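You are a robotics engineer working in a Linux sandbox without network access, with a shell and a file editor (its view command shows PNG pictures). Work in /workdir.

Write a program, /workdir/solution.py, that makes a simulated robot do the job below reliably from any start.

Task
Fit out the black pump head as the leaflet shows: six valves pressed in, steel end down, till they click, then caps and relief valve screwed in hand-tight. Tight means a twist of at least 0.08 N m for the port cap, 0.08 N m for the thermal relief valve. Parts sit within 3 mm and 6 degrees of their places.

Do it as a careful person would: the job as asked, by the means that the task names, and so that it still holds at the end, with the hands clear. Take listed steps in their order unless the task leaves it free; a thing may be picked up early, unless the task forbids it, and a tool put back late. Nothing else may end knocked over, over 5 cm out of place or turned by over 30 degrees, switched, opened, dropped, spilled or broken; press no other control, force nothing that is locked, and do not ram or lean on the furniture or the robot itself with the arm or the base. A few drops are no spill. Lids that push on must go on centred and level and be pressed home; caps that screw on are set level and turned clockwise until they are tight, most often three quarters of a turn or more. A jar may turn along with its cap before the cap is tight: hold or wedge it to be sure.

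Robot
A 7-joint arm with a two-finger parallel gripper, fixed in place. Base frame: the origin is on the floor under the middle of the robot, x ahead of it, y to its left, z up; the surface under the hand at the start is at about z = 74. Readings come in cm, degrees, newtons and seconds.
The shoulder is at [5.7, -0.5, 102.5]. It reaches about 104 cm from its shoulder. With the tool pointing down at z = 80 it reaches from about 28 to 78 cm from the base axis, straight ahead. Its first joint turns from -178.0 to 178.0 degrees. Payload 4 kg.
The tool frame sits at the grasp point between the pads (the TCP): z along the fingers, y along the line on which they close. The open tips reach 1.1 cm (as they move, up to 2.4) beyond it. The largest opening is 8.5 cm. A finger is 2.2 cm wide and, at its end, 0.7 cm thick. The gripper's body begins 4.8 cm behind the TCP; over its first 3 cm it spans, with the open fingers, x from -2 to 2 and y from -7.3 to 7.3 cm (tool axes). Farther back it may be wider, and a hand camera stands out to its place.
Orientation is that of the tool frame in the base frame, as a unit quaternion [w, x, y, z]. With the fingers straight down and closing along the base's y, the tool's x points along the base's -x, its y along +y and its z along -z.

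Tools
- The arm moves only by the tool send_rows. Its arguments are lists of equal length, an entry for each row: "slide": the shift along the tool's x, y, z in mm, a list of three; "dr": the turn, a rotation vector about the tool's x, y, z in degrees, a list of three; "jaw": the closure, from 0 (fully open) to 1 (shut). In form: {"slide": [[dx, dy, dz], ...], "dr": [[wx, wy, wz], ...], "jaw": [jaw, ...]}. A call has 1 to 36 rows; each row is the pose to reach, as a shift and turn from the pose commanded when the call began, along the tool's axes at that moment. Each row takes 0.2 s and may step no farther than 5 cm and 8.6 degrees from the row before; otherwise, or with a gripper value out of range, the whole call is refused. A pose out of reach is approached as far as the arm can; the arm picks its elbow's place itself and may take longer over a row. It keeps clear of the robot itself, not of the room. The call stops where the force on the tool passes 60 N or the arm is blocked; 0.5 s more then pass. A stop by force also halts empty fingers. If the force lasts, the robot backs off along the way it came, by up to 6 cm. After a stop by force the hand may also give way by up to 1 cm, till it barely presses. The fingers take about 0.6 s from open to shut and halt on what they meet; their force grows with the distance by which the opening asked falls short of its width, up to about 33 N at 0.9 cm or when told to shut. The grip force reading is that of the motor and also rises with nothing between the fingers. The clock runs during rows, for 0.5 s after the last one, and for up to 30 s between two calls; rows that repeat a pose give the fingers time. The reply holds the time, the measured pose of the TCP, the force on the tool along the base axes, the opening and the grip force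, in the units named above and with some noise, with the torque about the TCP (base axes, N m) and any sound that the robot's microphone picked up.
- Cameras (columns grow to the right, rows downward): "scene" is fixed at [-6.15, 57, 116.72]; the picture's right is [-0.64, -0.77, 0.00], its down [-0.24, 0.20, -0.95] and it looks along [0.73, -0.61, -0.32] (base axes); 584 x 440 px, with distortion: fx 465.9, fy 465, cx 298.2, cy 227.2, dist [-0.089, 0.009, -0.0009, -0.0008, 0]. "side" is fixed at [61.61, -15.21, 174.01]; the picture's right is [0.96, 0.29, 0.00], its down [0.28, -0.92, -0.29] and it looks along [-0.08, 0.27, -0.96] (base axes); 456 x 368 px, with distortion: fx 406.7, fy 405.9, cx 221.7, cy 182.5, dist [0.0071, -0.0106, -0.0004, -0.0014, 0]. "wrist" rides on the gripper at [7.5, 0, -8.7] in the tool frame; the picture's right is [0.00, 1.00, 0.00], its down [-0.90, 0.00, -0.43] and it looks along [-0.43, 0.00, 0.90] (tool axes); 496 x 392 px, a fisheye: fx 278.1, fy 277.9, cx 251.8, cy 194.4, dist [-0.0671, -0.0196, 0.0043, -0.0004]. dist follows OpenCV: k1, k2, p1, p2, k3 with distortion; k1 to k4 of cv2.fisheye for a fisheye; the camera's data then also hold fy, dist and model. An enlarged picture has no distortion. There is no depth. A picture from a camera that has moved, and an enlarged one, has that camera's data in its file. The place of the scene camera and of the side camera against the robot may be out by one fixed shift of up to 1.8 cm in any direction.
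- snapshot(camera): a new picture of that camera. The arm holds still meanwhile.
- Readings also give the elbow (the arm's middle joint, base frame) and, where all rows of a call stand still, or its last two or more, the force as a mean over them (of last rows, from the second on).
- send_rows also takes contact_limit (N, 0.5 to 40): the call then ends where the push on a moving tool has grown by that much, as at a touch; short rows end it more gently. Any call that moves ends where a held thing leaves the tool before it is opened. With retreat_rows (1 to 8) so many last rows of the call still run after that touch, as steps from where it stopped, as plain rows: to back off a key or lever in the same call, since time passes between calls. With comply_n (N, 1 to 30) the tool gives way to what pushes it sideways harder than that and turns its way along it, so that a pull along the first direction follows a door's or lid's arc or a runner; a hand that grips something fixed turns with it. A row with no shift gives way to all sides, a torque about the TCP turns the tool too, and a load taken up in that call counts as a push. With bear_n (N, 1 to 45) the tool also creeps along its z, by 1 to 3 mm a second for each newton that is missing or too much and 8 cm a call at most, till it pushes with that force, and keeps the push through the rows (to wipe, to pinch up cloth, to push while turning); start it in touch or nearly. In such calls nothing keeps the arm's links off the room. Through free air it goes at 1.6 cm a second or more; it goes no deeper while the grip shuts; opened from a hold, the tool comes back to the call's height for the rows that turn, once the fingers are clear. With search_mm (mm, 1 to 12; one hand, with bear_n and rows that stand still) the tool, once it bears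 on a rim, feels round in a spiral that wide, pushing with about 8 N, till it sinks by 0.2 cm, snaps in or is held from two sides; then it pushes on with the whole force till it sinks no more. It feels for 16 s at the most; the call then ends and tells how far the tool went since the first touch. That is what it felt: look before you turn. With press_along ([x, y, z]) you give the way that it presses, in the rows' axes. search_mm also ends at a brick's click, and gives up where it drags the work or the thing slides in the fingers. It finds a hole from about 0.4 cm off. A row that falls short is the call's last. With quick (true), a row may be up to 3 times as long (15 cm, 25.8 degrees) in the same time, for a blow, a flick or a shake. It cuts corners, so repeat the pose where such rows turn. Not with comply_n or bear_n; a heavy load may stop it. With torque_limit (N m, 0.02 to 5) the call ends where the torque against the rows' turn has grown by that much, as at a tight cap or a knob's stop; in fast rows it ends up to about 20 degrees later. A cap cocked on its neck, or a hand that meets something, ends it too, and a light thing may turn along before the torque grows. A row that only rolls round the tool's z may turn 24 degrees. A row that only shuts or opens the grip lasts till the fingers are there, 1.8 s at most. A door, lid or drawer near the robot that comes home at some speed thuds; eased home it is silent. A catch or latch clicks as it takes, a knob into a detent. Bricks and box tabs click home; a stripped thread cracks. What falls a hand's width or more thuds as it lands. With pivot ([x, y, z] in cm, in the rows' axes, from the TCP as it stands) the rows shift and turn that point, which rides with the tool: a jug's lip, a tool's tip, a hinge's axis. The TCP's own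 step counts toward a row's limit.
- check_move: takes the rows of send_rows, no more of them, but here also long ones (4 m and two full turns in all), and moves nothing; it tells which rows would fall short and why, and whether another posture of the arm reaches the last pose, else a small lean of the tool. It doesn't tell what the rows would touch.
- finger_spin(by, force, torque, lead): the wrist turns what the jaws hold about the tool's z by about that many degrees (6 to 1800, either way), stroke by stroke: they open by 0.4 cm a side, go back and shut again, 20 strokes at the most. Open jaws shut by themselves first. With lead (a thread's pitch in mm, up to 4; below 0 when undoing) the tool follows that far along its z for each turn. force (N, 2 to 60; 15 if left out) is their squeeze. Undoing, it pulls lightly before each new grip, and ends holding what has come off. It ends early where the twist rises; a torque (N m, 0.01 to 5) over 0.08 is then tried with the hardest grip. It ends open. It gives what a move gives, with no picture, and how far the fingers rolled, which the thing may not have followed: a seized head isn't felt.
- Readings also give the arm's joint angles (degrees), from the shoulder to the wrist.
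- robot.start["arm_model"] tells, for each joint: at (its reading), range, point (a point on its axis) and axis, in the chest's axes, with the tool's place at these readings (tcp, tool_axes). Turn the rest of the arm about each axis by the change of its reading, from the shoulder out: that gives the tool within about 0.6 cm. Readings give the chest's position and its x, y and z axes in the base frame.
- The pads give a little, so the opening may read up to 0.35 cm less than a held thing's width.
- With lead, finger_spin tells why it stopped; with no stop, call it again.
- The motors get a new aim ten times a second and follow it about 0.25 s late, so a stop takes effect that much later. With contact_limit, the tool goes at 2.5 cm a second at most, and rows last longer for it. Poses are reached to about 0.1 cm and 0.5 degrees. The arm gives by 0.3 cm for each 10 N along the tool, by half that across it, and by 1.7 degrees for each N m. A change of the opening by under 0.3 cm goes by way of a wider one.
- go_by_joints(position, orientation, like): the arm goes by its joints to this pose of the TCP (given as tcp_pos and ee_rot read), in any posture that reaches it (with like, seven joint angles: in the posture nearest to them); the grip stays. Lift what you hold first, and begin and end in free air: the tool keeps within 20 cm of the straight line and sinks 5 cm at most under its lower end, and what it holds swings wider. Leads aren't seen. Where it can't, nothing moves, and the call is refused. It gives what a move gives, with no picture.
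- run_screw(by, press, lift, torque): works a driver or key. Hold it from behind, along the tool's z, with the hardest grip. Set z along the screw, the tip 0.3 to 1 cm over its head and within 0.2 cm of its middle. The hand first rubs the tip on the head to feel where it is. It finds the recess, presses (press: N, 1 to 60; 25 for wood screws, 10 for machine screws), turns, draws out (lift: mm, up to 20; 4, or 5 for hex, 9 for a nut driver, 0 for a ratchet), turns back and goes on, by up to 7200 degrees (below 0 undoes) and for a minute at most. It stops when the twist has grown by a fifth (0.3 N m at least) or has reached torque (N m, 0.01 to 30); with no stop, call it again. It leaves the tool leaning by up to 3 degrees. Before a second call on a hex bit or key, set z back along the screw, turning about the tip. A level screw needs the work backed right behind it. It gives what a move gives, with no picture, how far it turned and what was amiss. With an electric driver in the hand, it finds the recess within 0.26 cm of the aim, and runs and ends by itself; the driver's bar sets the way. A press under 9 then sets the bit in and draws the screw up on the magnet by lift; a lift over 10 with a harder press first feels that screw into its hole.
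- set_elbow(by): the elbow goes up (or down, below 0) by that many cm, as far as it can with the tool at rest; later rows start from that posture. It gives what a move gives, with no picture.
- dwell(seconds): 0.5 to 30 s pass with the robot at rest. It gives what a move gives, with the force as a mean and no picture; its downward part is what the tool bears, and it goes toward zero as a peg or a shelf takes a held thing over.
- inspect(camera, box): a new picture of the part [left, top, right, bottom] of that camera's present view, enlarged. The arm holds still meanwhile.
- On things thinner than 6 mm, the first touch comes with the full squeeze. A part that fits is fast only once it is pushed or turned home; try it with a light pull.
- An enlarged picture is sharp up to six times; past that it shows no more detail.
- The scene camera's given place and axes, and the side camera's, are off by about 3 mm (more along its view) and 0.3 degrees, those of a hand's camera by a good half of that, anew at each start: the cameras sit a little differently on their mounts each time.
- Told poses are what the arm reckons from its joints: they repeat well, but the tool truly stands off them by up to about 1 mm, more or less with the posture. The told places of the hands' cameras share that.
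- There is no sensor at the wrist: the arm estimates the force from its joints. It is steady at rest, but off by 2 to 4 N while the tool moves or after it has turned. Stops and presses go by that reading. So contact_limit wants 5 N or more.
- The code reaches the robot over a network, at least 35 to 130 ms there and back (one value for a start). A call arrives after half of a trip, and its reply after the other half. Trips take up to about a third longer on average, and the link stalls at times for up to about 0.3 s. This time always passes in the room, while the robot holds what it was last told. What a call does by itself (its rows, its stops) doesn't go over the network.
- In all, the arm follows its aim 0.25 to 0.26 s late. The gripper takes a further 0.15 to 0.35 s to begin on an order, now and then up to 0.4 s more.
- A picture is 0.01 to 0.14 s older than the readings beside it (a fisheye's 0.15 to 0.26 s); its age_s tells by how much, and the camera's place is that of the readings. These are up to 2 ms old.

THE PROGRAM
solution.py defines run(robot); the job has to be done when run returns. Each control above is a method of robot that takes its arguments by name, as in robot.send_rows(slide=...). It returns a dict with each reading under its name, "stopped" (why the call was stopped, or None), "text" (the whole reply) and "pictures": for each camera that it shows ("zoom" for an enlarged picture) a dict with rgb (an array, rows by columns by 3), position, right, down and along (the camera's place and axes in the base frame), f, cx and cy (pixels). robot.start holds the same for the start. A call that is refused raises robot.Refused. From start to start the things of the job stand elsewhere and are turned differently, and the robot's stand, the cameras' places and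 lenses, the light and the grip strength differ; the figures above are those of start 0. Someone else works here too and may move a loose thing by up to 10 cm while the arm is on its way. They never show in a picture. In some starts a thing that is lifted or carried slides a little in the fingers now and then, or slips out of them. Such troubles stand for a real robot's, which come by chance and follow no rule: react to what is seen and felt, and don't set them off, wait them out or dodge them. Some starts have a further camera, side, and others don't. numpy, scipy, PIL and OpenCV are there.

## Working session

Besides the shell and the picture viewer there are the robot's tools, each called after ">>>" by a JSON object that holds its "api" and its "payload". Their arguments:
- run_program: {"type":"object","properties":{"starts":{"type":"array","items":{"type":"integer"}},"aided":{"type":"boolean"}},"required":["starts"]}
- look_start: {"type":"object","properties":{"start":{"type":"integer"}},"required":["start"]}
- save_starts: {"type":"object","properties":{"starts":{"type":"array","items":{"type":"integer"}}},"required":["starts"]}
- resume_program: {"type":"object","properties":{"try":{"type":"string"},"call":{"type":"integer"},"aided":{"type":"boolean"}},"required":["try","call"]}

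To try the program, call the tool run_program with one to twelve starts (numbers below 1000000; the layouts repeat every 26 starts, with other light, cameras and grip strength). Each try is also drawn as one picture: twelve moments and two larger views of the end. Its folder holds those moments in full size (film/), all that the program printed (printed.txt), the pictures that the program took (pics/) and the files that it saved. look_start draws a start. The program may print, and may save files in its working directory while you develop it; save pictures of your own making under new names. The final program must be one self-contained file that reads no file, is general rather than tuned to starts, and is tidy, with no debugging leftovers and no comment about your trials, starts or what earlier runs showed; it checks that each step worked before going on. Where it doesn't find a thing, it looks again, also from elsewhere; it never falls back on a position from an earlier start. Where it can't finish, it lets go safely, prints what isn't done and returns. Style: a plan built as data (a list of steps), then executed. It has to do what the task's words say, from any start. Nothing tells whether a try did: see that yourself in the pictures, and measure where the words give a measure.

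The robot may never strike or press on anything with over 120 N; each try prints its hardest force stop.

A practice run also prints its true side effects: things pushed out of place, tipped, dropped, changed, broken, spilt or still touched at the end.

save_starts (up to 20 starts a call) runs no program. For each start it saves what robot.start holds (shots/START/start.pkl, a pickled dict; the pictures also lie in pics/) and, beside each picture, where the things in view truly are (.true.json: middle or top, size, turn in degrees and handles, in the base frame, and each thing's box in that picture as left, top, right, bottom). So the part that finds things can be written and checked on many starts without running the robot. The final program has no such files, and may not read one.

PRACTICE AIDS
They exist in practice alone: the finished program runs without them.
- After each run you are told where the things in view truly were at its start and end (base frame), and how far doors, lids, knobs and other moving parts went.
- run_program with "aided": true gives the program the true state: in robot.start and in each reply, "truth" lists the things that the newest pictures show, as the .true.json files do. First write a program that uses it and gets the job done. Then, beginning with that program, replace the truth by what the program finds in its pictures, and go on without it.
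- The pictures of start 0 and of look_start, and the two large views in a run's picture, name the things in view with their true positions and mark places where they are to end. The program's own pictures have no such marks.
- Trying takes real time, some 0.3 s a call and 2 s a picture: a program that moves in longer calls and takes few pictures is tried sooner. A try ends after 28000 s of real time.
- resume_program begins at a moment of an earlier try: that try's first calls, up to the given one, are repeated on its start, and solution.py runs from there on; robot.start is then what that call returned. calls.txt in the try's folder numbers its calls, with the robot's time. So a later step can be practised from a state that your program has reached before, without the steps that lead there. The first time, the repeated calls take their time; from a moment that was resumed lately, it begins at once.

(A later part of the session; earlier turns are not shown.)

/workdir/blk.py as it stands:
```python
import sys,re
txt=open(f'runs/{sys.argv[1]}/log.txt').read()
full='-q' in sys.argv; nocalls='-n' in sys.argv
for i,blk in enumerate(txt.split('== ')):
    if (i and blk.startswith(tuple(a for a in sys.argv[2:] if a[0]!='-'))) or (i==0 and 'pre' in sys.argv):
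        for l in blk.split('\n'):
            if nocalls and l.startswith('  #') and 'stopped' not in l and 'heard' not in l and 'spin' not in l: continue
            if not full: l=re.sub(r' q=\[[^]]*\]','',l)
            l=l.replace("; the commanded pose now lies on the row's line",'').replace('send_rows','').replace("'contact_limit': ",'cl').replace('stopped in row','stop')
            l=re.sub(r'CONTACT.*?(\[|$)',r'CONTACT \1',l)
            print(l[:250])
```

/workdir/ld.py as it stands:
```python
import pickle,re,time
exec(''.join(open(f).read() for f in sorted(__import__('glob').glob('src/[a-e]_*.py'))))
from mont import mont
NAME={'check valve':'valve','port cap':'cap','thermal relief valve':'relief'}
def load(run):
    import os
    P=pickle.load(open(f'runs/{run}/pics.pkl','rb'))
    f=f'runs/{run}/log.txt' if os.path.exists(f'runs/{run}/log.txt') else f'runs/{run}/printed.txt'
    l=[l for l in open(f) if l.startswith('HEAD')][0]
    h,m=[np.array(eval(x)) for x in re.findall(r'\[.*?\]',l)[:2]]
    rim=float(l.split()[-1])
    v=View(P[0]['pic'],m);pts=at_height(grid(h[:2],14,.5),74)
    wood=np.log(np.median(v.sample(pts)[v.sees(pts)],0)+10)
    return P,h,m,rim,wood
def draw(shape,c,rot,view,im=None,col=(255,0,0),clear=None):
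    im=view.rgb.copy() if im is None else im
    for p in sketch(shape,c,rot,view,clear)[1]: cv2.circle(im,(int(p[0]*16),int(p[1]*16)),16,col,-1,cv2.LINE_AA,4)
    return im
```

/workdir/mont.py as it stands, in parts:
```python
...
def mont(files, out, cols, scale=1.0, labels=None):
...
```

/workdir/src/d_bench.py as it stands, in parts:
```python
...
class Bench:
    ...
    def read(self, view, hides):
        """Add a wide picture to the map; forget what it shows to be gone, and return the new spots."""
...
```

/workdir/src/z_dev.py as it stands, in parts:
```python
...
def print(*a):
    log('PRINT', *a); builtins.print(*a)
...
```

```bash
cd /workdir && python blk.py 011_start10 'cap 5' -n | cut -c1-230 | head -80
```

```text
cap 5
> fit (cap 5)
< locate <cap [37.94, -50.36, 75.15] tilt 0 az 0 x 41> 
> take (<cap [37.94, -50.36, 75.15] tilt 0 az 0 x 41>)
< standing_grip ([37.94, -50.36, 75.15],-48.95,0) 
< recognise None [37.94, -50.36, 75.15] T:port cap [43.3, -48.4, 75.1] tilt 0 yaw 161.0 c0.04/0.26
! take Trouble('the part is not where it was')
PRINT port cap 6: the part is not where it was; looking again
> recover ()
> clear_away ()
> survey ()
< recognise None [77.3, -25.32, 75.25] T:valve leafl [87.0, -30.7, 87.3] tilt 0 yaw -82.0 v0.17/0.87 c0.20/0.00 r0.16/0.00
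< recognise None [83.1, -0.72, 75.25] T:thermal rel [65.3, -12.7, 76.1] tilt 0 yaw -71.0 v0.09/0.75 c0.14/0.00 r0.07/0.00
< recognise None [74.7, -11.52, 75.25] T:thermal rel [65.3, -12.7, 76.1] tilt 0 yaw -71.0 v0.19/0.74 c0.17/0.00 r0.14/0.00
< recognise None [75.7, -0.12, 75.25] T:thermal rel [65.3, -12.7, 76.1] tilt 0 yaw -71.0 v0.09/0.79 c0.13/0.00 r0.07/0.00
< recognise None [46.1, 0.88, 75.25] T:check valve [51.3, -19.4, 79.5] tilt 0 yaw -137.0 v0.15/0.78 c0.12/0.01 r0.11/0.00
< recognise None [22.5, -8.32, 75.25] T:check valve [51.3, -19.4, 79.5] tilt 0 yaw -137.0 v0.09/0.70 c0.09/0.27 r0.07/0.67
< recognise None [32.9, 0.28, 75.25] T:check valve [51.3, -19.4, 79.5] tilt 0 yaw -137.0 v0.21/0.80 c0.13/0.01 r0.16/0.00
< recognise None [26.3, 0.48, 75.25] T:check valve [51.3, -19.4, 79.5] tilt 0 yaw -137.0 v0.10/0.77 c0.10/0.12 r0.06/0.00
< recognise None [22.1, -21.72, 75.25] T:check valve [51.3, -24.0, 79.5] tilt 0 yaw 17.0 v0.14/0.80 c0.25/0.00 r0.18/0.00
< recognise None [22.1, -19.52, 75.25] T:check valve [51.3, -19.4, 79.5] tilt 0 yaw -137.0 v0.18/0.79 c0.22/0.00 r0.09/0.28
< recognise None [22.3, -10.32, 75.25] T:check valve [51.3, -19.4, 79.5] tilt 0 yaw -137.0 v0.12/0.77 c0.10/0.00 r0.12/0.01
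< recognise <cap [43.27, -48.52, 75.15] tilt 0 az 0 x 41> [42.3, -47.92, 75.25] T:port cap [43.3, -48.4, 75.1] tilt 0 yaw 161.0 v0.19/0.72 c0.70/0.33 r0.20/0.18
< recognise None [58.9, -64.12, 75.25] T:ceramic plu [59.2, -51.7, 75.5] tilt 0 yaw 95.0 v0.37/0.67 c0.14/0.05 r0.21/0.00
< recognise None [65.3, -62.92, 75.25] T:plunger nut [65.2, -52.1, 74.6] tilt 0 yaw 95.0 v0.19/0.25 c0.11/0.17 r0.12/0.10
< survey None None[71.9, -58.1] None[65.5, -56.9] None[58.7, -52.7] None[70.3, -52.7] None[72.1, -51.7] None[65.1, -51.5] None[78.7, -47.7] relief[65.2, -12.9] None[23.1, -1.3] None[23.3, -47.7] None[52.3, -63.3] None[59.3, -58.3]
> examine (<None [83.1, -0.72, 75.25] tilt 0 az 0 x 0>)
< recognise None [83.1, -0.72, 75.25] T:thermal rel [65.3, -12.7, 76.1] tilt 0 yaw -71.0 v0.14/0.63 v0.10/0.82 c0.09/0.00 c0.22/0.00 c0.22/0.00 c0.23/0.00 c0.05/0.00 r0.12/0.00 r0.07/0.00 r0.07/0.00 r0.07/0.00 r0.08/0.00
> examine (<None [74.7, -11.52, 75.25] tilt 0 az 0 x 0>)
< recognise None [74.7, -11.52, 75.25] T:thermal rel [65.3, -12.7, 76.1] tilt 0 yaw -71.0 v0.12/0.59 v0.11/0.81 c0.11/0.00 c0.23/0.00 c0.25/0.00 c0.25/0.00 c0.07/0.00 r0.08/0.00 r0.10/0.00 r0.06/0.00 r0.14/0.00 r0.09/0.00
> examine (<None [22.5, -8.32, 75.25] tilt 0 az 0 x 0>)
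< recognise None [22.5, -8.32, 75.25] T:check valve [51.3, -19.4, 79.5] tilt 0 yaw -137.0 v0.15/0.57 v0.16/0.77 c0.13/0.04 c0.17/0.01 c0.17/0.01 c0.21/0.01 c0.11/0.04 r0.09/0.09 r0.11/0.13 r0.13/0.06 r0.11/0.13 r0.13/0.02
> examine (<None [58.9, -64.12, 75.25] tilt 0 az 0 x 0>)
< recognise None [58.9, -64.12, 75.25] T:ceramic plu [59.2, -63.3, 75.5] tilt 0 yaw 107.0 v0.13/0.48 v0.34/0.66 c0.15/0.07 c0.11/0.11 c0.12/0.09 c0.10/0.10 c0.11/0.01 r0.26/0.00 r0.10/0.10 r0.12/0.10 r0.10/0.10 r0.24/0.13
> examine (<None [65.3, -62.92, 75.25] tilt 0 az 0 x 0>)
< recognise None [65.3, -62.92, 75.25] T:plunger nut [65.2, -57.9, 74.6] tilt 0 yaw 138.0 v0.11/0.37 v0.24/0.17 c0.12/0.16 c0.08/0.20 c0.07/0.20 c0.07/0.20 c0.08/0.06 r0.15/0.04 r0.10/0.16 r0.09/0.15 r0.10/0.17 r0.14/0.21
< locate <cap [43.27, -48.52, 75.15] tilt 0 az 0 x 41> 
> take (<cap [43.27, -48.52, 75.15] tilt 0 az 0 x 41>)
< standing_grip ([43.27, -48.52, 75.15],-48.85,0) 
< recognise None [43.27, -48.52, 75.15] T:port cap [43.3, -48.4, 75.1] tilt 0 yaw 161.0 c0.44/0.45
! take Trouble('the part is not where it was')
PRINT port cap 6: the part is not where it was; looking again
> recover ()
> clear_away ()
> survey ()
< recognise None [79.7, -0.32, 75.25] T:thermal rel [65.3, -12.7, 76.1] tilt 0 yaw -71.0 v0.08/0.77 c0.11/0.00 r0.07/0.00
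< recognise None [22.1, -12.92, 75.25] T:check valve [51.3, -19.4, 79.5] tilt 0 yaw -137.0 v0.12/0.80 c0.12/0.00 r0.08/0.40
< recognise <cap [43.29, -48.52, 75.15] tilt 0 az 0 x 41> [43.3, -48.52, 75.25] T:port cap [43.3, -48.4, 75.1] tilt 0 yaw 161.0 v0.21/0.65 c0.70/0.70 r0.24/0.37
< recognise None [41.1, -47.92, 75.25] T:port cap [43.3, -48.4, 75.1] tilt 0 yaw 161.0 v0.11/0.52 c0.12/0.53 r0.16/0.37
< recognise None [43.5, -46.72, 75.25] T:port cap [43.3, -48.4, 75.1] tilt 0 yaw 161.0 v0.18/0.65 c0.24/0.60 r0.20/0.39
< recognise None [22.1, -24.52, 75.25] T:check valve [51.3, -24.0, 79.5] tilt 0 yaw 17.0 v0.12/0.78 c0.11/0.00 r0.06/0.26
< recognise None [77.1, -25.12, 75.25] T:valve leafl [86.9, -30.9, 87.3] tilt 0 yaw -82.0 v0.18/0.83 c0.24/0.00 r0.17/0.00
< survey None None[71.9, -58.1] None[65.5, -56.9] None[58.7, -52.7] None[70.3, -52.7] None[72.1, -51.7] None[65.1, -51.5] None[78.7, -47.7] relief[65.2, -12.9] None[23.1, -1.3] None[23.3, -47.7] None[52.3, -63.3] None[59.3, -58.3]
> examine (<None [41.1, -47.92, 75.25] tilt 0 az 0 x 0>)
< recognise <cap [43.27, -48.52, 75.17] tilt 2 az 51 x 21> [41.1, -47.92, 75.25] T:port cap [43.3, -48.4, 75.1] tilt 0 yaw 161.0 v0.19/0.47 v0.27/0.42 c0.52/0.70 c0.17/0.63 c0.18/0.64 c0.17/0.67 c0.28/0.62 r0.20/0.27 r0.18/0.48 r0
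> examine (<None [43.5, -46.72, 75.25] tilt 0 az 0 x 0>)
< recognise <cap [43.24, -48.51, 75.04] tilt 1 az 140 x 41> [43.5, -46.72, 75.25] T:port cap [43.3, -48.4, 75.1] tilt 0 yaw 161.0 v0.21/0.43 v0.21/0.38 c0.74/0.78 c0.17/0.73 c0.18/0.68 c0.18/0.74 c0.37/0.76 r0.19/0.31 r0.17/0.55 r
< locate <cap [43.24, -48.51, 75.04] tilt 1 az 140 x 41> 
> take (<cap [43.24, -48.51, 75.04] tilt 1 az 140 x 41>)
< standing_grip ([43.24, -48.51, 75.04],-48.90,0) 
< recognise <cap [43.23, -48.49, 75.15] tilt 0 az 0 x 41> [43.24, -48.51, 75.04] T:port cap [43.3, -48.4, 75.1] tilt 0 yaw 161.0 c0.85/0.95
> grip (<cap [43.23, -48.49, 75.15] tilt 0 az 0 x 41>,[43.23, -48.49, 75.04],-49.03,0)
> set_in (5)
> carry ([51.22, -28.73, 79.85],-44.75,0.00,2.00)
< carry [51.38, -28.55, 80.94] 
> measure_grip ()
< measure_grip None [-0.06, 0.2, -0.01][0.0, 0.0, -1.0]T:port cap [51.4, -28.5, 83.0] tilt 0 yaw 165.0 c0.85/0.89 c0.85/0.89 c0.85/0.89
  #385 {cl7} t=956.2 p=[51.35, -28.6, 82.88] F=[1.3, 0.8, 1.8] w=2.67 g=21.1 stop 9: CONTACT 
< set_in None T:check valve [51.3, -28.6, 79.5] tilt 0 yaw 49.0
> screw (cap 5)
  #389 finger_spin{'by': 1260, 'force': 20, 'torque': 0.2, 'lead': 1.5} t=1022.8 p=[51.34, -28.6, 83.24] F=[-1.2, -1.2, 3.0] w=4.12 g=0.0  ['fingers rolled: 900.0', 'strokes: 6']
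> feel ([51.22, -28.73, 79.85],81.35,6)
  #395 {cl6} t=1033.7 p=[51.43, -28.58, 83.65] F=[-1.3, -1.0, 1.6] w=0.0 g=10.8 stop 7: CONTACT 
< feel 81.30 T:port cap [51.3, -28.6, 80.1] tilt 0 yaw -15.0
  #399 finger_spin{'by': 1260, 'force': 20, 'torque': 0.2, 'lead': 1.5} t=1063.0 p=[51.33, -28.61, 83.0] F=[-0.2, 1.0, 0.0] w=4.12 g=0.1 the twist at the wrist rose to the torque asked for ['fingers rolled: 180.0', 'strokes: 4']
> feel ([51.22, -28.73, 79.85],81.00,6)
  #404 {cl6} t=1068.3 p=[51.34, -28.62, 83.56] F=[1.9, 0.5, 1.3] w=0.0 g=11.2 stop 5: CONTACT 
< feel 81.21 T:port cap [51.3, -28.6, 80.1] tilt 0 yaw 166.0
< screw None T:port cap [51.3, -28.6, 80.1] tilt 0 yaw 166.0
```

```bash
cd /workdir && python blk.py 011_start10 'relief' -n | cut -c1-260 | head -60; python blk.py 011_start7 'cap 2' | cut -c1-260
```

```text
relief 6
> fit (relief 6)
< locate <relief [65.23, -12.89, 76.2] tilt 0 az 0 x 20> 
> take (<relief [65.23, -12.89, 76.2] tilt 0 az 0 x 20>)
< standing_grip ([65.23, -12.89, 76.35],-12.27,0) 
< recognise <relief [65.21, -12.85, 76.2] tilt 0 az 0 x 19> [65.23, -12.89, 76.2] T:thermal rel [65.3, -12.7, 76.1] tilt 0 yaw -71.0 r0.90/0.89
> grip (<relief [65.21, -12.85, 76.2] tilt 0 az 0 x 19>,[65.21, -12.85, 76.35],-12.27,0)
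> set_in (6)
> carry ([60.4, -24.09, 79.85],-44.75,0.00,2.00)
< carry [60.62, -24.02, 82.16] 
> measure_grip ()
< measure_grip None [-0.02, 0.19, 0.18][-0.0, 0.0, -1.0]T:thermal rel [60.6, -24.0, 84.0] tilt 1 yaw -103.0 r0.71/0.81 r0.66/0.83 r0.64/0.83
< set_in None T:thermal rel [60.5, -24.0, 81.5] tilt 0 yaw -103.0
> screw (relief 6)
  #421 finger_spin{'by': 1260, 'force': 20, 'torque': 0.2, 'lead': 1.5} t=1150.6 p=[60.51, -23.96, 84.65] F=[-1.6, -0.7, 0.8] w=2.61 g=0.0  ['fingers rolled: 890.0', 'strokes: 6']
> feel ([60.4, -24.09, 79.85],83.40,6)
  #426 {cl6} t=1160.5 p=[60.53, -23.95, 85.68] F=[-1.0, -0.6, 4.0] w=0.0 g=11.4 stop 6: CONTACT 
< feel 83.33 T:thermal rel [60.5, -24.0, 81.1] tilt 0 yaw 87.0
  #430 finger_spin{'by': 1260, 'force': 20, 'torque': 0.2, 'lead': 1.5} t=1192.4 p=[60.51, -24.0, 84.47] F=[2.6, 1.6, 0.7] w=2.61 g=0.1 it turns too hard, or the strokes slip, at about 0.18 N m ['fingers rolled: 177.0', 'strokes: 4']
> feel ([60.4, -24.09, 79.85],83.03,6)
  #435 {cl6} t=1198.0 p=[60.47, -23.98, 85.61] F=[0.5, -0.4, 1.3] w=0.0 g=16.8 stop 6: CONTACT 
< feel 83.26 T:thermal rel [60.5, -24.0, 81.1] tilt 0 yaw -103.0
  #439 finger_spin{'by': 1260, 'force': 20, 'torque': 0.2, 'lead': 1.5} t=1232.0 p=[60.51, -23.99, 84.52] F=[-0.6, 0.9, -0.9] w=2.61 g=0.1 it turns too hard, or the strokes slip, at about 0.19 N m ['fingers rolled: 177.0', 'strokes: 4']
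> feel ([60.4, -24.09, 79.85],82.96,6)
  #444 {cl6} t=1237.4 p=[60.48, -23.92, 85.59] F=[0.5, 0.2, 1.1] w=0.0 g=17.1 stop 5: CONTACT 
< feel 83.24 T:thermal rel [60.5, -24.0, 81.1] tilt 0 yaw -103.0
  #448 finger_spin{'by': 1260, 'force': 20, 'torque': 0.2, 'lead': 1.5} t=1270.5 p=[60.44, -23.89, 84.53] F=[0.1, 0.6, 0.4] w=2.61 g=0.2 it turns too hard, or the strokes slip, at about 0.19 N m ['fingers rolled: 177.0', 'strokes: 4']
> feel ([60.4, -24.09, 79.85],82.94,6)
  #453 {cl6} t=1276.2 p=[60.5, -23.95, 85.59] F=[0.6, 0.1, 1.6] w=0.0 g=16.9 stop 5: CONTACT 
< feel 83.24 T:thermal rel [60.5, -24.0, 81.1] tilt 0 yaw -103.0
! screw Trouble('the thermal relief valve did not screw home')
PRINT thermal relief valve 7: the thermal relief valve did not screw home; looking again
> recover ()
> clear_away ()
> survey ()
< recognise None [74.5, -11.72, 75.25] T:thermal rel [60.5, -24.0, 81.1] tilt 0 yaw -103.0 v0.18/0.74 c0.17/0.12 r0.16/0.00
< recognise None [75.3, -0.12, 75.25] T:check valve [56.3, -19.4, 79.5] tilt 0 yaw -111.0 v0.09/0.79 c0.13/0.00 r0.07/0.00
< recognise None [22.5, -8.12, 75.25] T:check valve [51.3, -19.4, 79.5] tilt 0 yaw -137.0 v0.10/0.70 c0.10/0.25 r0.06/0.61
< recognise None [26.3, 0.28, 75.25] T:check valve [51.3, -19.4, 79.5] tilt 0 yaw -137.0 v0.09/0.77 c0.09/0.27 r0.05/0.23
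< recognise None [32.9, 0.28, 75.25] T:check valve [51.3, -19.4, 79.5] tilt 0 yaw -137.0 v0.22/0.80 c0.13/0.01 r0.16/0.00
< recognise None [21.9, -21.52, 75.25] T:check valve [51.3, -19.4, 79.5] tilt 0 yaw -137.0 v0.18/0.80 c0.21/0.01 r0.18/0.00
< recognise None [22.1, -19.52, 75.25] T:check valve [51.3, -19.4, 79.5] tilt 0 yaw -137.0 v0.17/0.80 c0.23/0.00 r0.19/0.00
< recognise None [22.3, -10.32, 75.25] T:check valve [51.3, -19.4, 79.5] tilt 0 yaw -137.0 v0.11/0.77 c0.08/0.31 r0.10/0.03
< recognise None [77.1, -25.72, 75.25] T:valve leafl [86.9, -30.9, 87.3] tilt 0 yaw -82.0 v0.17/0.87 c0.20/0.00 r0.16/0.00
< recognise None [82.3, -0.92, 75.25] T:check valve [56.3, -19.4, 79.5] tilt 0 yaw -111.0 v0.08/0.74 c0.12/0.00 r0.08/0.00
< survey None None[71.9, -58.1] None[65.5, -56.9] None[58.7, -52.7] None[70.3, -52.7] None[72.1, -51.7] None[65.1, -51.5] None[78.7, -47.7] None[23.1, -1.3] None[23.3, -47.7] None[52.3, -63.3] None[59.3, -58.3] None[52.3, -57.5] None[52.9, -51.9] Non
> examine (<None [74.5, -11.72, 75.25] tilt 0 az 0 x 0>)
< recognise None [74.5, -11.72, 75.25] T:thermal rel [60.5, -24.0, 81.1] tilt 0 yaw -103.0 v0.13/0.60 v0.10/0.78 c0.10/0.00 c0.22/0.00 c0.24/0.00 c0.27/0.00 c0.07/0.00 r0.07/0.00 r0.14/0.00 r0.13/0.00 r0.14/0.00 r0.09/0.00
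> examine (<None [82.3, -0.92, 75.25] tilt 0 az 0 x 0>)
< recognise None [82.3, -0.92, 75.25] T:check valve [56.3, -19.4, 79.5] tilt 0 yaw -111.0 v0.17/0.63 v0.10/0.81 c0.12/0.00 c0.21/0.00 c0.20/0.00 c0.17/0.00 c0.07/0.00 r0.09/0.00 r0.08/0.00 r0.08/0.00 r0.08/0.00 r0.07/0.00
> examine (<None [52.9, -51.92, 75.25] tilt 0 az 0 x 0>)
< recognise <valve [52.6, -52.42, 75.01] tilt 178 az -140 x 180> [52.9, -51.92, 75.25] T:oil seal [52.5, -52.1, 74.4] tilt 0 yaw 95.0 v0.39/0.58 v0.65/0.66 c0.22/0.00 c0.20/0.01 c0.19/0.01 c0.19/0.01 c0.30/0.00 r0.55/0.09 r0.18/0.10 r0.17/0.08 r0.16/
> examine (<None [58.7, -52.72, 75.25] tilt 0 az 0 x 0>)
< recognise None [58.7, -52.72, 75.25] T:ceramic plu [59.2, -51.7, 75.5] tilt 0 yaw 95.0 v0.21/0.47 v0.42/0.65 c0.15/0.04 c0.13/0.05 c0.14/0.06 c0.11/0.05 c0.08/0.00 r0.26/0.02 r0.10/0.02 r0.10/0.02 r0.10/0.02 r0.33/0.09
> examine (<None [65.1, -51.52, 75.25] tilt 0 az 0 x 0>)
< recognise None [65.1, -51.52, 75.25] T:plunger nut [65.2, -52.1, 74.6] tilt 0 yaw 95.0 v0.16/0.35 v0.18/0.14 c0.11/0.13 c0.11/0.18 c0.12/0.14 c0.12/0.10 c0.07/0.03 r0.14/0.00 r0.09/0.13 r0.06/0.29 r0.05/0.26 r0.17/0.20
> examine (<None [70.3, -52.72, 75.25] tilt 0 az 0 x 0>)
< recognise None [70.3, -52.72, 75.25] T:inlet strai [71.7, -55.9, 76.3] tilt 0 yaw -90.0 v0.27/0.58 v0.19/0.88 c0.18/0.00 c0.21/0.02 c0.17/0.03 c0.19/0.00 c0.14/0.00 r0.25/0.00 r0.15/0.01 r0.16/0.01 r0.18/0.03 r0.21/0.03
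> examine (<None [72.1, -51.72, 75.25] tilt 0 az 0 x 0>)
< recognise None [72.1, -51.72, 75.25] T:inlet strai [71.7, -55.9, 76.3] tilt 0 yaw -90.0 v0.32/0.57 v0.25/0.85 c0.17/0.00 c0.21/0.03 c0.20/0.06 c0.21/0.04 c0.19/0.00 r0.22/0.00 r0.16/0.01 r0.15/0.01 r0.16/0.03 r0.22/0.05
cap 2
> fit (cap 2)
< locate <cap [54.67, -39.99, 75.15] tilt 0 az 0 x 45> 
> take (<cap [54.67, -39.99, 75.15] tilt 0 az 0 x 45>)
< standing_grip ([54.67, -39.99, 75.15],-44.94,0) 
  #236  t=476.9 p=[54.66, -40.0, 81.39] F=[-0.6, -0.5, -0.6] w=3.81 g=0.1  
< recognise <cap [54.58, -39.93, 75.15] tilt 0 az 0 x 45> [54.67, -39.99, 75.15] T:port cap [54.4, -40.0, 75.1] tilt 0 yaw 106.0 c0.84/0.94
> grip (<cap [54.58, -39.93, 75.15] tilt 0 az 0 x 45>,[54.58, -39.93, 75.15],-45.05,0)
  #238  t=477.9 p=[54.42, -40.06, 81.45] F=[-0.9, -0.5, -0.8] w=3.81 g=0.1  
  #239 {cl8} t=480.1 p=[54.4, -40.12, 77.48] F=[0.5, 0.8, 0.0] w=3.81 g=0.1  
  #240  t=481.5 p=[54.4, -40.12, 77.5] F=[1.2, 1.0, 0.1] w=2.67 g=25.5  
> set_in (2)
> carry ([56.47, -28.47, 79.85],-45.07,0.00,2.00)
  #241  t=484.1 p=[56.33, -28.62, 85.31] F=[-0.1, 0.6, -0.1] w=2.67 g=25.9  
< carry [56.35, -28.62, 80.96] 
> measure_grip ()
< measure_grip None [-0.04, -0.14, 0.01][0.0, -0.01, -1.0]T:port cap [56.3, -28.6, 82.9] tilt 0 yaw 105.0 c0.84/0.85 c0.84/0.85 c0.84/0.85
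  #243  t=485.6 p=[56.34, -28.61, 84.64] F=[-0.1, 0.6, 0.1] w=2.67 g=25.2  
  #244  t=486.4 p=[56.44, -28.58, 84.63] F=[-0.1, 0.3, -0.5] w=2.67 g=25.8  
  #245  t=487.2 p=[56.3, -28.6, 84.6] F=[0.5, 0.9, -1.0] w=2.67 g=25.8  
  #246  t=488.1 p=[56.42, -28.57, 84.61] F=[0.6, 1.4, -1.3] w=2.67 g=26.3  
  #247 {cl7} t=490.9 p=[56.34, -28.6, 82.92] F=[-1.6, -0.6, 0.6] w=2.67 g=26.3 stop 9: CONTACT 
  #248  t=492.2 p=[56.34, -28.6, 82.92] F=[-1.3, -0.4, 0.9] w=3.43 g=0.0  
< set_in None T:check valve [56.3, -28.6, 79.5] tilt 0 yaw -179.0
> screw (cap 2)
  #249  t=493.5 p=[56.43, -28.51, 83.38] F=[0.6, 0.2, 0.6] w=3.83 g=0.0  
  #250 {cl8} t=494.3 p=[56.42, -28.51, 83.37] F=[0.0, -0.1, -0.2] w=3.83 g=0.0  
  #251 finger_spin{'by': 1260, 'force': 20, 'torque': 0.2, 'lead': 1.5} t=557.5 p=[56.32, -28.61, 83.16] F=[0.2, -1.5, 1.0] w=4.13 g=0.1  ['fingers rolled: 890.0', 'strokes: 6']
  #252  t=558.3 p=[56.29, -28.57, 84.79] F=[0.0, -1.7, -0.3] w=4.13 g=0.1  
  #253  t=563.5 p=[56.34, -28.57, 84.83] F=[-0.2, -2.1, 0.8] w=4.13 g=0.2  
> feel ([56.47, -28.47, 79.85],81.35,6)
  #254  t=564.4 p=[56.38, -28.56, 84.5] F=[0.6, -1.5, 0.0] w=4.13 g=0.1  
  #255  t=565.6 p=[56.38, -28.56, 84.51] F=[0.5, -1.5, -0.4] w=0.0 g=15.0  
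  #256 {cl6} t=567.8 p=[56.4, -28.57, 83.66] F=[-1.9, 0.8, 0.3] w=0.0 g=15.2 stop 7: CONTACT 
< feel 81.31 T:port cap [56.3, -28.6, 80.1] tilt 0 yaw -65.0
  #257  t=568.6 p=[56.36, -28.55, 84.46] F=[-1.5, -0.2, -0.7] w=0.0 g=15.4  
  #258  t=569.9 p=[56.34, -28.58, 84.41] F=[-1.9, 0.6, -0.3] w=3.81 g=0.1  
  #259 {cl8} t=571.3 p=[56.35, -28.56, 83.03] F=[0.6, -0.9, 1.2] w=3.81 g=0.0  
  #260 finger_spin{'by': 1260, 'force': 20, 'torque': 0.2, 'lead': 1.5} t=598.2 p=[56.33, -28.56, 83.07] F=[1.2, 0.5, 0.4] w=4.35 g=0.1 the twist at the wrist rose to the torque asked for ['fingers rolled: 182.0', 'strokes: 4']
  #261  t=599.1 p=[56.32, -28.56, 84.46] F=[0.0, 0.0, -0.3] w=4.35 g=0.0  
  #262  t=600.1 p=[56.37, -28.62, 84.53] F=[1.4, 0.7, -0.2] w=4.35 g=0.0  
> feel ([56.47, -28.47, 79.85],81.01,6)
  #263  t=600.9 p=[56.37, -28.57, 84.15] F=[1.0, 0.5, 1.0] w=4.35 g=0.0  
  #264  t=602.8 p=[56.37, -28.57, 84.17] F=[0.5, 0.3, 0.7] w=0.0 g=19.0  
  #265 {cl6} t=604.5 p=[56.38, -28.61, 83.56] F=[-0.3, -1.1, -0.5] w=0.0 g=19.4 stop 5: CONTACT 
< feel 81.21 T:port cap [56.3, -28.6, 80.1] tilt 0 yaw 105.0
  #266  t=605.3 p=[56.33, -28.62, 84.3] F=[1.1, -0.8, 0.3] w=0.0 g=19.1  
< screw None T:port cap [56.3, -28.6, 80.1] tilt 0 yaw 105.0
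```

View /workdir/start0/pics/000_scene.png

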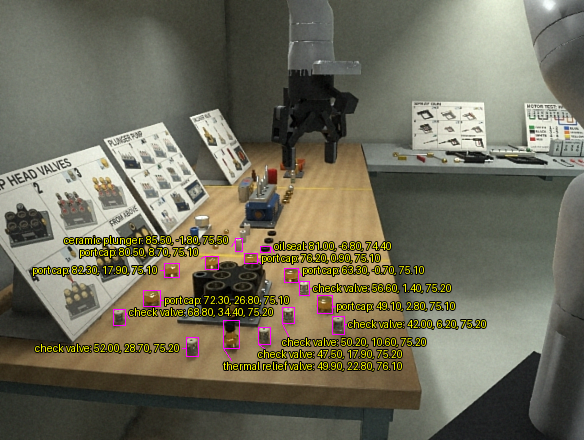

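```bash
cd /workdir && cat mont.py && cat > t9.py <<'E'
exec(open('ld.py').read())
P,h,m,rim,wood=load('011_start10')
Q=[p for p in P if p['tag'].startswith('cap 5/') and 'take' in p['tag'] or p['tag'].startswith('cap 5/examine')]
print([(p['n'],p['tag']) for p in Q])
Q=[p for p in P if p['tag']=='cap 5/take']+[p for p in P if p['tag']=='cap 5/examine'][-4:]
S=[p for p in P if p['tag']=='cap 5/survey' and p['cam']=='wrist' and p['pic'].get('model')=='fisheye']
mont([p['pic']['rgb'] for p in Q]+[S[5]['pic']['rgb']],'v/a.png')
E
python t9.py
```

```text
import sys, numpy as np
from PIL import Image, ImageDraw
def mont(files, out, cols, scale=1.0, labels=None):
    ims=[Image.open(f).convert('RGB') if isinstance(f,str) else Image.fromarray(f) for f in files]
    ims=[i.resize((int(i.width*scale),int(i.height*scale)),Image.LANCZOS) for i in ims]
    w=max(i.width for i in ims);h=max(i.height for i in ims)
    rows=(len(ims)+cols-1)//cols
    M=Image.new('RGB',(w*cols,h*rows))
    for k,i in enumerate(ims):
        d=ImageDraw.Draw(i); d.text((3,3),str(labels[k]) if labels else (files[k][-34:] if isinstance(files[k],str) else str(k)),fill=(255,255,0))
        M.paste(i,((k%cols)*w,(k//cols)*h))
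    M.save(out)
if __name__=='__main__':
    mont(sys.argv[4:],sys.argv[1],int(sys.argv[2]),float(sys.argv[3]))
[(295, 'cap 5/take'), (326, 'cap 5/examine'), (328, 'cap 5/examine'), (330, 'cap 5/examine'), (332, 'cap 5/examine'), (334, 'cap 5/examine'), (336, 'cap 5/examine'), (338, 'cap 5/examine'), (340, 'cap 5/examine'), (342, 'cap 5/examine'), (344, 'cap 5/examine'), (346, 'cap 5/take'), (370, 'cap 5/examine'), (372, 'cap 5/examine'), (374, 'cap 5/examine'), (376, 'cap 5/examine'), (378, 'cap 5/take')]Traceback (most recent call last):
  File "/workdir/t9.py", line 7, in <module>
    mont([p['pic']['rgb'] for p in Q]+[S[5]['pic']['rgb']],'v/a.png')
    ~~~~^^^^^^^^^^^^^^^^^^^^^^^^^^^^^^^^^^^^^^^^^^^^^^^^^^^^^^^^^^^^^
TypeError: mont() missing 1 required positional argument: 'cols'
```

```bash
cd /workdir && sed -i "s#'v/a.png')#'v/a.png',4,0.8)#" t9.py && python t9.py >/dev/null
```

```text
(no output)
```

View /workdir/v/a.png

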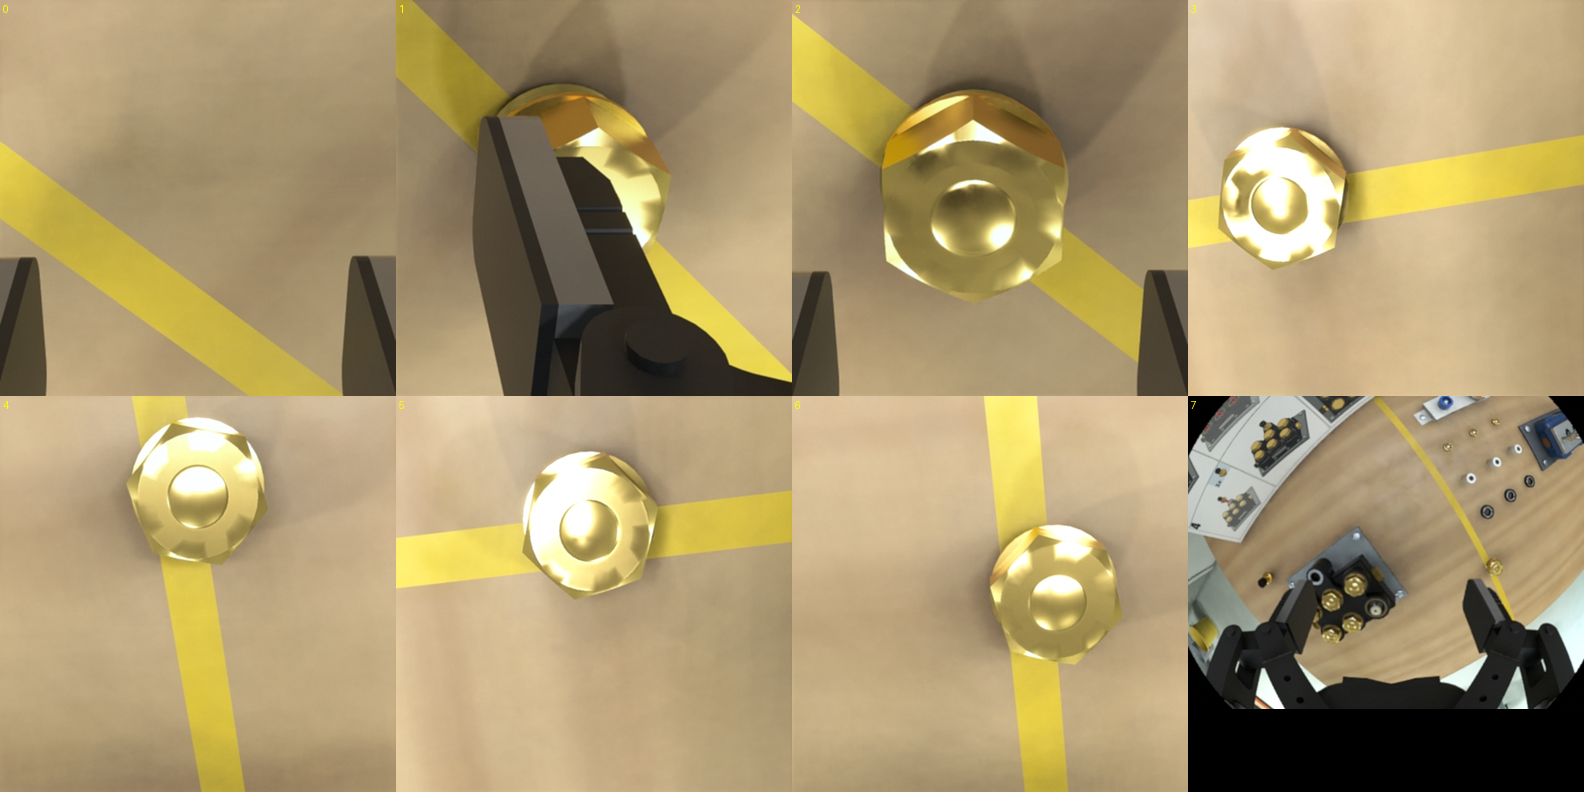

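```bash
cd /workdir && grep -nE '^  #(34[1-7]|37[5-9]) ' runs/011_start10/log.txt | cut -c1-420; grep -c . runs/011_start10/log.txt; grep -hoE '\] [a-z;].{10,}$' runs/011_start*/log.txt | grep -v CONTACT | grep -E 'stop|short|reach|block' | sed 's/[0-9.]\+/N/g' | sort | uniq -c | sort -rn | head
```

```text
521:  #341 send_rows t=892.4 p=[70.92, -55.75, 86.18] F=[2.6, 0.9, 1.3] w=8.47 g=0.0 q=[-28, 83, 69, 2, -35, 74, -60]  
522:  #343 send_rows t=896.8 p=[67.09, -59.73, 86.17] F=[1.5, 2.1, 1.3] w=8.47 g=0.0 q=[-56, 84, -21, 3, -14, 73, 62]  
527:  #345 send_rows t=902.1 p=[48.01, -47.1, 81.2] F=[1.1, 0.6, 2.5] w=3.83 g=0.0 q=[-46, 56, 6, 60, -6, 64, 8]  
533:  #347 send_rows t=903.3 p=[48.01, -47.1, 81.19] F=[1.7, 1.2, 2.4] w=4.64 g=0.2 q=[-46, 56, 6, 60, -6, 64, 8]  
557:  #375 send_rows t=939.6 p=[41.0, -46.38, 86.91] F=[2.3, 1.6, 2.7] w=8.53 g=0.1 q=[-55, 46, -4, 71, 3, 63, 44]  
562:  #377 send_rows t=944.0 p=[43.21, -48.47, 81.5] F=[1.6, 0.9, 1.4] w=3.8 g=0.0 q=[-49, 53, 7, 66, -6, 61, 8]  
565:  #379 send_rows t=945.0 p=[43.43, -48.32, 81.57] F=[1.6, 1.1, 1.0] w=3.77 g=0.0 q=[-49, 53, 7, 66, -6, 61, 7]  
916
      5 ] w=N g=N q=[-N, N, -N, N, N, N, -N]  ['out of reach, approached as far as the arm can: row N (row N: joint N at its end (N is at the shoulder); short by N cm and N degrees)']
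      1 ] w=N g=N q=[-N, N, N, N, -N, N, N]  ['out of reach, approached as far as the arm can: row N (row N: joint N at its end (N is at the shoulder); short by N cm and N degrees)']
      1 ] w=N g=N q=[-N, N, N, N, -N, N, -N]  ['out of reach, approached as far as the arm can: row N (row N: joint N at its end (N is at the shoulder); short by N cm and N degrees)']
      1 ] w=N g=N q=[-N, N, -N, N, N, N, N]  ['out of reach, approached as far as the arm can: row N (row N: joint N at its end (N is at the shoulder); short by N cm and N degrees)']
```

```bash
cd /workdir && grep -h 'out of reach' runs/011_start*/log.txt | cut -c1-330; sed -n 505,523p runs/011_start10/log.txt | cut -c1-200; python - <<'E'
import pickle
C=pickle.load(open('/workdir/runs/011_start10/calls.pkl','rb'))
for c in C:
    if 'out of reach' in c['text']:
        print(c['text']); break
for c in C:
    if c['name']=='finger_spin':
        print(c['text']); break
for c in C:
    if 'heard' in c['text']:
        print(c['text']); break
E
```

```text
  #333 send_rows t=872.8 p=[23.68, -6.14, 86.91] F=[1.2, -0.2, 2.7] w=8.47 g=0.1 q=[-24, 3, -4, 145, 0, 32, -48]  ['out of reach, approached as far as the arm can: row 15 (row 15: joint 4 at its end (1 is at the shoulder); short by 2.0 cm and 4.0 degrees)']
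  #524 send_rows t=1397.5 p=[24.76, -3.99, 86.68] F=[0.0, 0.0, -0.7] w=8.53 g=0.0 q=[-69, 9, -64, 145, 18, 30, -55]  ['out of reach, approached as far as the arm can: row 17 (row 17: joint 4 at its end (1 is at the shoulder); short by 1.7 cm and 1.0 degrees)']
  #532 send_rows t=1416.7 p=[74.23, -54.53, 89.19] F=[-0.5, 2.5, 1.6] w=8.53 g=0.1 q=[-30, 81, -22, 2, 51, 70, -52]  ['out of reach, approached as far as the arm can: row 12 (row 12: joint 4 at its end (1 is at the shoulder); short by 0.5 cm and 1.0 degrees)']
  #534 send_rows t=1420.5 p=[71.32, -58.21, 89.08] F=[-0.7, 0.4, 0.9] w=8.53 g=0.1 q=[-52, 83, -67, 2, 36, 69, 50]  ['out of reach, approached as far as the arm can: row 11 (row 11: joint 4 at its end (1 is at the shoulder); short by 0.7 cm and 9.0 degrees)']
  #559 send_rows t=1447.6 p=[72.01, -30.42, 102.64] F=[-1.8, 1.0, 0.6] w=8.53 g=0.0 q=[-25, 65, -22, 3, 22, 102, -11]  ['out of reach, approached as far as the arm can: row 5 (row 5: joint 4 at its end (1 is at the shoulder); short by 0.7 cm and 1.0 degrees)']
  #565 send_rows t=1452.9 p=[77.24, -12.0, 97.08] F=[0.2, 0.3, -0.2] w=8.53 g=0.1 q=[-9, 70, -14, 1, 16, 103, -31]  ['out of reach, approached as far as the arm can: row 3 (row 3: joint 4 at its end (1 is at the shoulder); short by 0.5 cm and 1.0 degrees)']
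  #567 send_rows t=1456.8 p=[77.21, -14.15, 97.15] F=[-0.3, 1.5, -0.8] w=8.53 g=0.1 q=[-11, 69, 14, 1, -12, 103, 27]  ['out of reach, approached as far as the arm can: row 8 (row 8: joint 4 at its end (1 is at the shoulder); short by 0.3 cm and 4.0 degrees)']
  #601 send_rows t=1532.8 p=[69.02, -55.26, 97.51] F=[-0.4, -0.7, 0.0] w=8.53 g=0.1 q=[-28, 74, 66, 2, -30, 81, -66]  ['out of reach, approached as far as the arm can: row 11 (row 11: joint 4 at its end (1 is at the shoulder); short by 2.3 cm and 6.0 degrees)']
  #325 send_rows t=854.8 p=[80.96, 1.59, 86.92] F=[3.0, 2.4, 1.3] w=8.47 g=0.0 q=[9, 66, 14, 30, -1, 75, -50]  
  #327 send_rows t=858.3 p=[80.88, -2.84, 86.87] F=[1.3, 3.1, 0.8] w=8.47 g=0.1 q=[-10, 67, -14, 29, 2, 75, 50]  
< recognise None [83.1, -0.72, 75.25] T:thermal rel [65.3, -12.7, 76.1] tilt 0 yaw -71.0 v0.14/0.63 v0.10/0.82 c0.09/0.00 c0.22/0.00 c0.22/0.00 c0.23/0.00 c0.05/0.00 r0.12/0.00 r0.07/0.00 r0.07/0.00 r
> examine (<None [74.7, -11.52, 75.25] tilt 0 az 0 x 0>)
  #329 send_rows t=863.5 p=[73.25, -9.41, 86.97] F=[0.8, 0.6, 2.8] w=8.47 g=0.0 q=[-6, 61, 8, 38, -8, 82, -44]  
  #331 send_rows t=867.0 p=[72.67, -12.94, 86.91] F=[1.6, 1.0, 1.7] w=8.47 g=0.0 q=[-13, 61, -7, 38, 6, 81, 44]  
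< recognise None [74.7, -11.52, 75.25] T:thermal rel [65.3, -12.7, 76.1] tilt 0 yaw -71.0 v0.12/0.59 v0.11/0.81 c0.11/0.00 c0.23/0.00 c0.25/0.00 c0.25/0.00 c0.07/0.00 r0.08/0.00 r0.10/0.00 r0.06/0.00 
> examine (<None [22.5, -8.32, 75.25] tilt 0 az 0 x 0>)
  #333 send_rows t=872.8 p=[23.68, -6.14, 86.91] F=[1.2, -0.2, 2.7] w=8.47 g=0.1 q=[-24, 3, -4, 145, 0, 32, -48]  ['out of reach, approached as far as the arm can: row 15 (row 15: joint 4 at its end (
  #335 send_rows t=876.3 p=[22.34, -9.43, 86.89] F=[1.7, 0.7, 1.6] w=8.47 g=0.0 q=[-35, 3, -4, 145, 0, 32, 53]  
< recognise None [22.5, -8.32, 75.25] T:check valve [51.3, -19.4, 79.5] tilt 0 yaw -137.0 v0.15/0.57 v0.16/0.77 c0.13/0.04 c0.17/0.01 c0.17/0.01 c0.21/0.01 c0.11/0.04 r0.09/0.09 r0.11/0.13 r0.13/0.06 
> examine (<None [58.9, -64.12, 75.25] tilt 0 az 0 x 0>)
  #337 send_rows t=882.9 p=[65.08, -57.73, 86.31] F=[1.2, 2.8, 2.3] w=8.47 g=0.0 q=[-31, 78, 45, 12, -19, 74, -54]  
  #339 send_rows t=886.7 p=[61.23, -61.34, 86.37] F=[1.5, 1.2, 2.5] w=8.47 g=0.2 q=[-58, 77, -4, 12, -23, 74, 60]  
< recognise None [58.9, -64.12, 75.25] T:ceramic plu [59.2, -63.3, 75.5] tilt 0 yaw 107.0 v0.13/0.48 v0.34/0.66 c0.15/0.07 c0.11/0.11 c0.12/0.09 c0.10/0.10 c0.11/0.01 r0.26/0.00 r0.10/0.10 r0.12/0.10 
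> examine (<None [65.3, -62.92, 75.25] tilt 0 az 0 x 0>)
  #341 send_rows t=892.4 p=[70.92, -55.75, 86.18] F=[2.6, 0.9, 1.3] w=8.47 g=0.0 q=[-28, 83, 69, 2, -35, 74, -60]  
  #343 send_rows t=896.8 p=[67.09, -59.73, 86.17] F=[1.5, 2.1, 1.3] w=8.47 g=0.0 q=[-56, 84, -21, 3, -14, 73, 62]  
< recognise None [65.3, -62.92, 75.25] T:plunger nut [65.2, -57.9, 74.6] tilt 0 yaw 138.0 v0.11/0.37 v0.24/0.17 c0.12/0.16 c0.08/0.20 c0.07/0.20 c0.07/0.20 c0.08/0.06 r0.15/0.04 r0.10/0.16 r0.09/0.15 
t: 872.8
tcp_pos: [23.68, -6.14, 86.91]
ee_rot: [-0.003, 0.83, -0.558, 0.0]
force: [1.2, -0.2, 2.7]
wrist_torque: [-0.03, 0.21, 0.07]
gripper_width: 8.47
grip_force: 0.1
joint angles: [-24.3, 2.9, -4.4, 145.1, -0.2, 31.9, -47.6]
elbow: [7.7, -1.3, 144.52]
out of reach, approached as far as the arm can: row 15 (row 15: joint 4 at its end (1 is at the shoulder); short by 2.0 cm and 4.0 degrees)
joints allow a turn about the tool's z of: [130.0, -230.0]
chest position: [0.01, -0.01, 102.5]
chest axes: [[1.0, 0.0, 0.0], [0.0, 1.0, 0.0], [0.0, 0.0, 1.0]]
t: 262.2
tcp_pos: [56.35, -19.38, 83.15]
ee_rot: [-0.006, 0.3, 0.954, -0.005]
force: [-0.2, -3.8, 0.9]
mean force: [-0.12, -4.41, 1.16]
wrist_torque: [0.87, -0.25, -0.47]
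gripper_width: 4.12
grip_force: 0.1
joint angles: [7.1, 52.6, 52.8, 84.3, -43.1, 65.5, -161.7]
elbow: [39.61, 3.4, 127.63]
chest position: [0.01, -0.01, 102.5]
chest axes: [[1.0, 0.0, 0.0], [0.0, 1.0, 0.0], [0.0, 0.0, 1.0]]
fingers rolled: 890.0
strokes: 6
t: 73.1
tcp_pos: [56.32, -19.39, 83.09]
ee_rot: [0.001, 0.926, -0.379, 0.002]
force: [1.7, 0.4, 2.0]
wrist_torque: [-0.08, 0.3, 0.02]
gripper_width: 0.0
grip_force: 17.2
joint angles: [-15.0, 43.3, 10.5, 84.5, -8.9, 52.8, -16.4]
elbow: [33.81, -8.0, 133.0]
joints allow a turn about the tool's z of: [190.0, -240.0]
chest position: [0.01, -0.01, 102.5]
chest axes: [[1.0, 0.0, 0.0], [0.0, 1.0, 0.0], [0.0, 0.0, 1.0]]
heard: snap
stopped in row 7: the force on the tool changed by as much as was asked; the commanded pose now lies on the row's line, as far along as the tool got
```

```bash
cd /workdir && grep -h '< measure_grip' runs/011_start10/log.txt | cut -c1-200; ls runs/008_start10 runs/011_start10; python - <<'E'
import json,glob
f=sorted(glob.glob('/workdir/shots/13/pics/*scene*.true.json'))[0]
for t in json.load(open(f))[:40] if isinstance(json.load(open(f)),list) else json.load(open(f)).items(): print(str(t)[:230])
E
```

```text
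< measure_grip None [-0.06, 0.19, -0.04][-0.0, 0.0, -1.0]T:check valve [56.2, -19.5, 83.0] tilt 0 yaw -110.0 v0.76/0.70 v0.74/0.70 v0.63/0.72
< measure_grip None [0.07, 0.2, 0.1][-0.0, -0.0, -1.0]T:check valve [56.2, -23.8, 82.7] tilt 0 yaw 30.0 v0.85/0.71 v0.84/0.71 v0.66/0.73
< measure_grip None [0.06, 0.19, -0.01][-0.01, -0.0, -1.0]T:check valve [56.4, -28.6, 83.0] tilt 0 yaw 98.0 v0.82/0.68 v0.79/0.67 v0.80/0.68
< measure_grip None [0.05, 0.21, 0.15][-0.0, 0.0, -1.0]T:check valve [51.3, -19.4, 82.9] tilt 0 yaw -137.0 v0.82/0.70 v0.81/0.69 v0.66/0.71
< measure_grip None [0.03, 0.17, 0.01][-0.01, 0.0, -1.0]T:check valve [51.4, -24.0, 83.0] tilt 1 yaw 13.0 v0.80/0.68 v0.78/0.67 v0.79/0.67
< measure_grip None [0.23, 0.19, 0.11][-0.01, -0.0, -1.0]T:check valve [51.4, -28.6, 83.0] tilt 0 yaw 48.0 v0.80/0.66 v0.79/0.66 v0.61/0.69
< measure_grip None [0.02, 0.19, 0.05][0.0, -0.0, -1.0]T:port cap [56.4, -19.4, 82.9] tilt 0 yaw 165.0 c0.83/0.92 c0.82/0.92 c0.79/0.92
< measure_grip None [-0.06, 0.22, -0.03][0.01, 0.0, -1.0]T:port cap [56.4, -23.9, 82.9] tilt 0 yaw -14.0 c0.85/0.93 c0.84/0.93 c0.84/0.93
< measure_grip None [-0.08, 0.2, 0.04][0.01, -0.0, -1.0]T:port cap [56.4, -28.6, 82.9] tilt 0 yaw -74.0 c0.88/0.92 c0.88/0.92 c0.87/0.92
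< measure_grip None [0.09, 0.18, 0.16][0.06, 0.0, -1.0]T:port cap [51.4, -19.4, 82.9] tilt 1 yaw 165.0 c0.86/0.93 c0.64/0.96 c0.85/0.93
< measure_grip None [0.12, 0.23, 0.01][0.01, -0.0, -1.0]T:port cap [51.3, -24.0, 82.9] tilt 0 yaw -75.0 c0.84/0.90 c0.84/0.90 c0.84/0.90
< measure_grip None [-0.06, 0.2, -0.01][0.0, 0.0, -1.0]T:port cap [51.4, -28.5, 83.0] tilt 0 yaw 165.0 c0.85/0.89 c0.85/0.89 c0.85/0.89
< measure_grip None [-0.02, 0.19, 0.18][-0.0, 0.0, -1.0]T:thermal rel [60.6, -24.0, 84.0] tilt 1 yaw -103.0 r0.71/0.81 r0.66/0.83 r0.64/0.83
runs/008_start10:
calls.txt
film
film.png
pics
pics.pkl
printed.txt
solution.py

runs/011_start10:
calls.pkl
calls.txt
film
film.png
log.txt
maps.pkl
pics
pics.pkl
printed.txt
solution.py
('time_s', 0.0)
('things', [{'name': 'check valve', 'centre': [44.0, 15.8, 75.2], 'size': [1.9, 1.9, 2.4], 'yaw': 10.0, 'tilt': 0, 'foot_top_z': [74.0, 76.4], 'box': [267, 302, 278, 318]}, {'name': 'check valve', 'centre': [67.9, 37.4, 75.2], 'si
```

```bash
cd /workdir && for s in 2 8 10; do echo == $s; grep -nE 'leaves|left the|slip|thud|heard: [^s]' runs/008_start$s/*.txt | cut -c1-330 | head -12; done
```

```text
== 2
runs/008_start2/printed.txt:243:  #182 send_rows t=225.6 p=[51.76, 19.92, 87.99] F=[-0.5, 3.9, -0.5] w=0.0 g=18.5 q=[21, 35, -3, 90, 1, 55, 0] stopped in row 2: the held thing left the tool; the commanded pose is now the measured one 
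== 8
runs/008_start8/printed.txt:212:  #159 send_rows t=216.9 p=[51.06, -24.25, 85.0] F=[0.5, 0.2, 0.0] w=4.0 g=0.1 q=[-21, 39, 12, 89, -9, 53, -16]  ['heard: thud']
runs/008_start8/printed.txt:225:  #169 send_rows t=229.0 p=[51.17, -28.64, 85.57] F=[-0.7, 0.0, -0.4] w=0.0 g=23.9 q=[-28, 41, 8, 83, -6, 56, 4] stopped in row 8: the held thing left the tool; the commanded pose is now the measured one 
== 10
runs/008_start10/printed.txt:153:  #117 send_rows t=160.9 p=[43.27, -36.7, 86.26] F=[0.3, 0.2, 1.3] w=0.0 g=16.8 q=[-42, 39, 5, 86, -4, 55, 15] stopped in row 2: the held thing left the tool; the commanded pose is now the measured one 
runs/008_start10/printed.txt:174:  #132 send_rows t=179.9 p=[56.05, -28.94, 84.87] F=[0.2, -2.3, -1.0] w=4.03 g=0.1 q=[-28, 46, 3, 73, -3, 60, 10]  ['heard: thud']
runs/008_start10/printed.txt:224:  #169 send_rows t=221.6 p=[37.06, -37.98, 86.1] F=[3.3, 0.7, 0.5] w=0.0 g=16.0 q=[-47, 36, 7, 93, -5, 52, 24] stopped in row 1: the held thing left the tool; the commanded pose is now the measured one 
```

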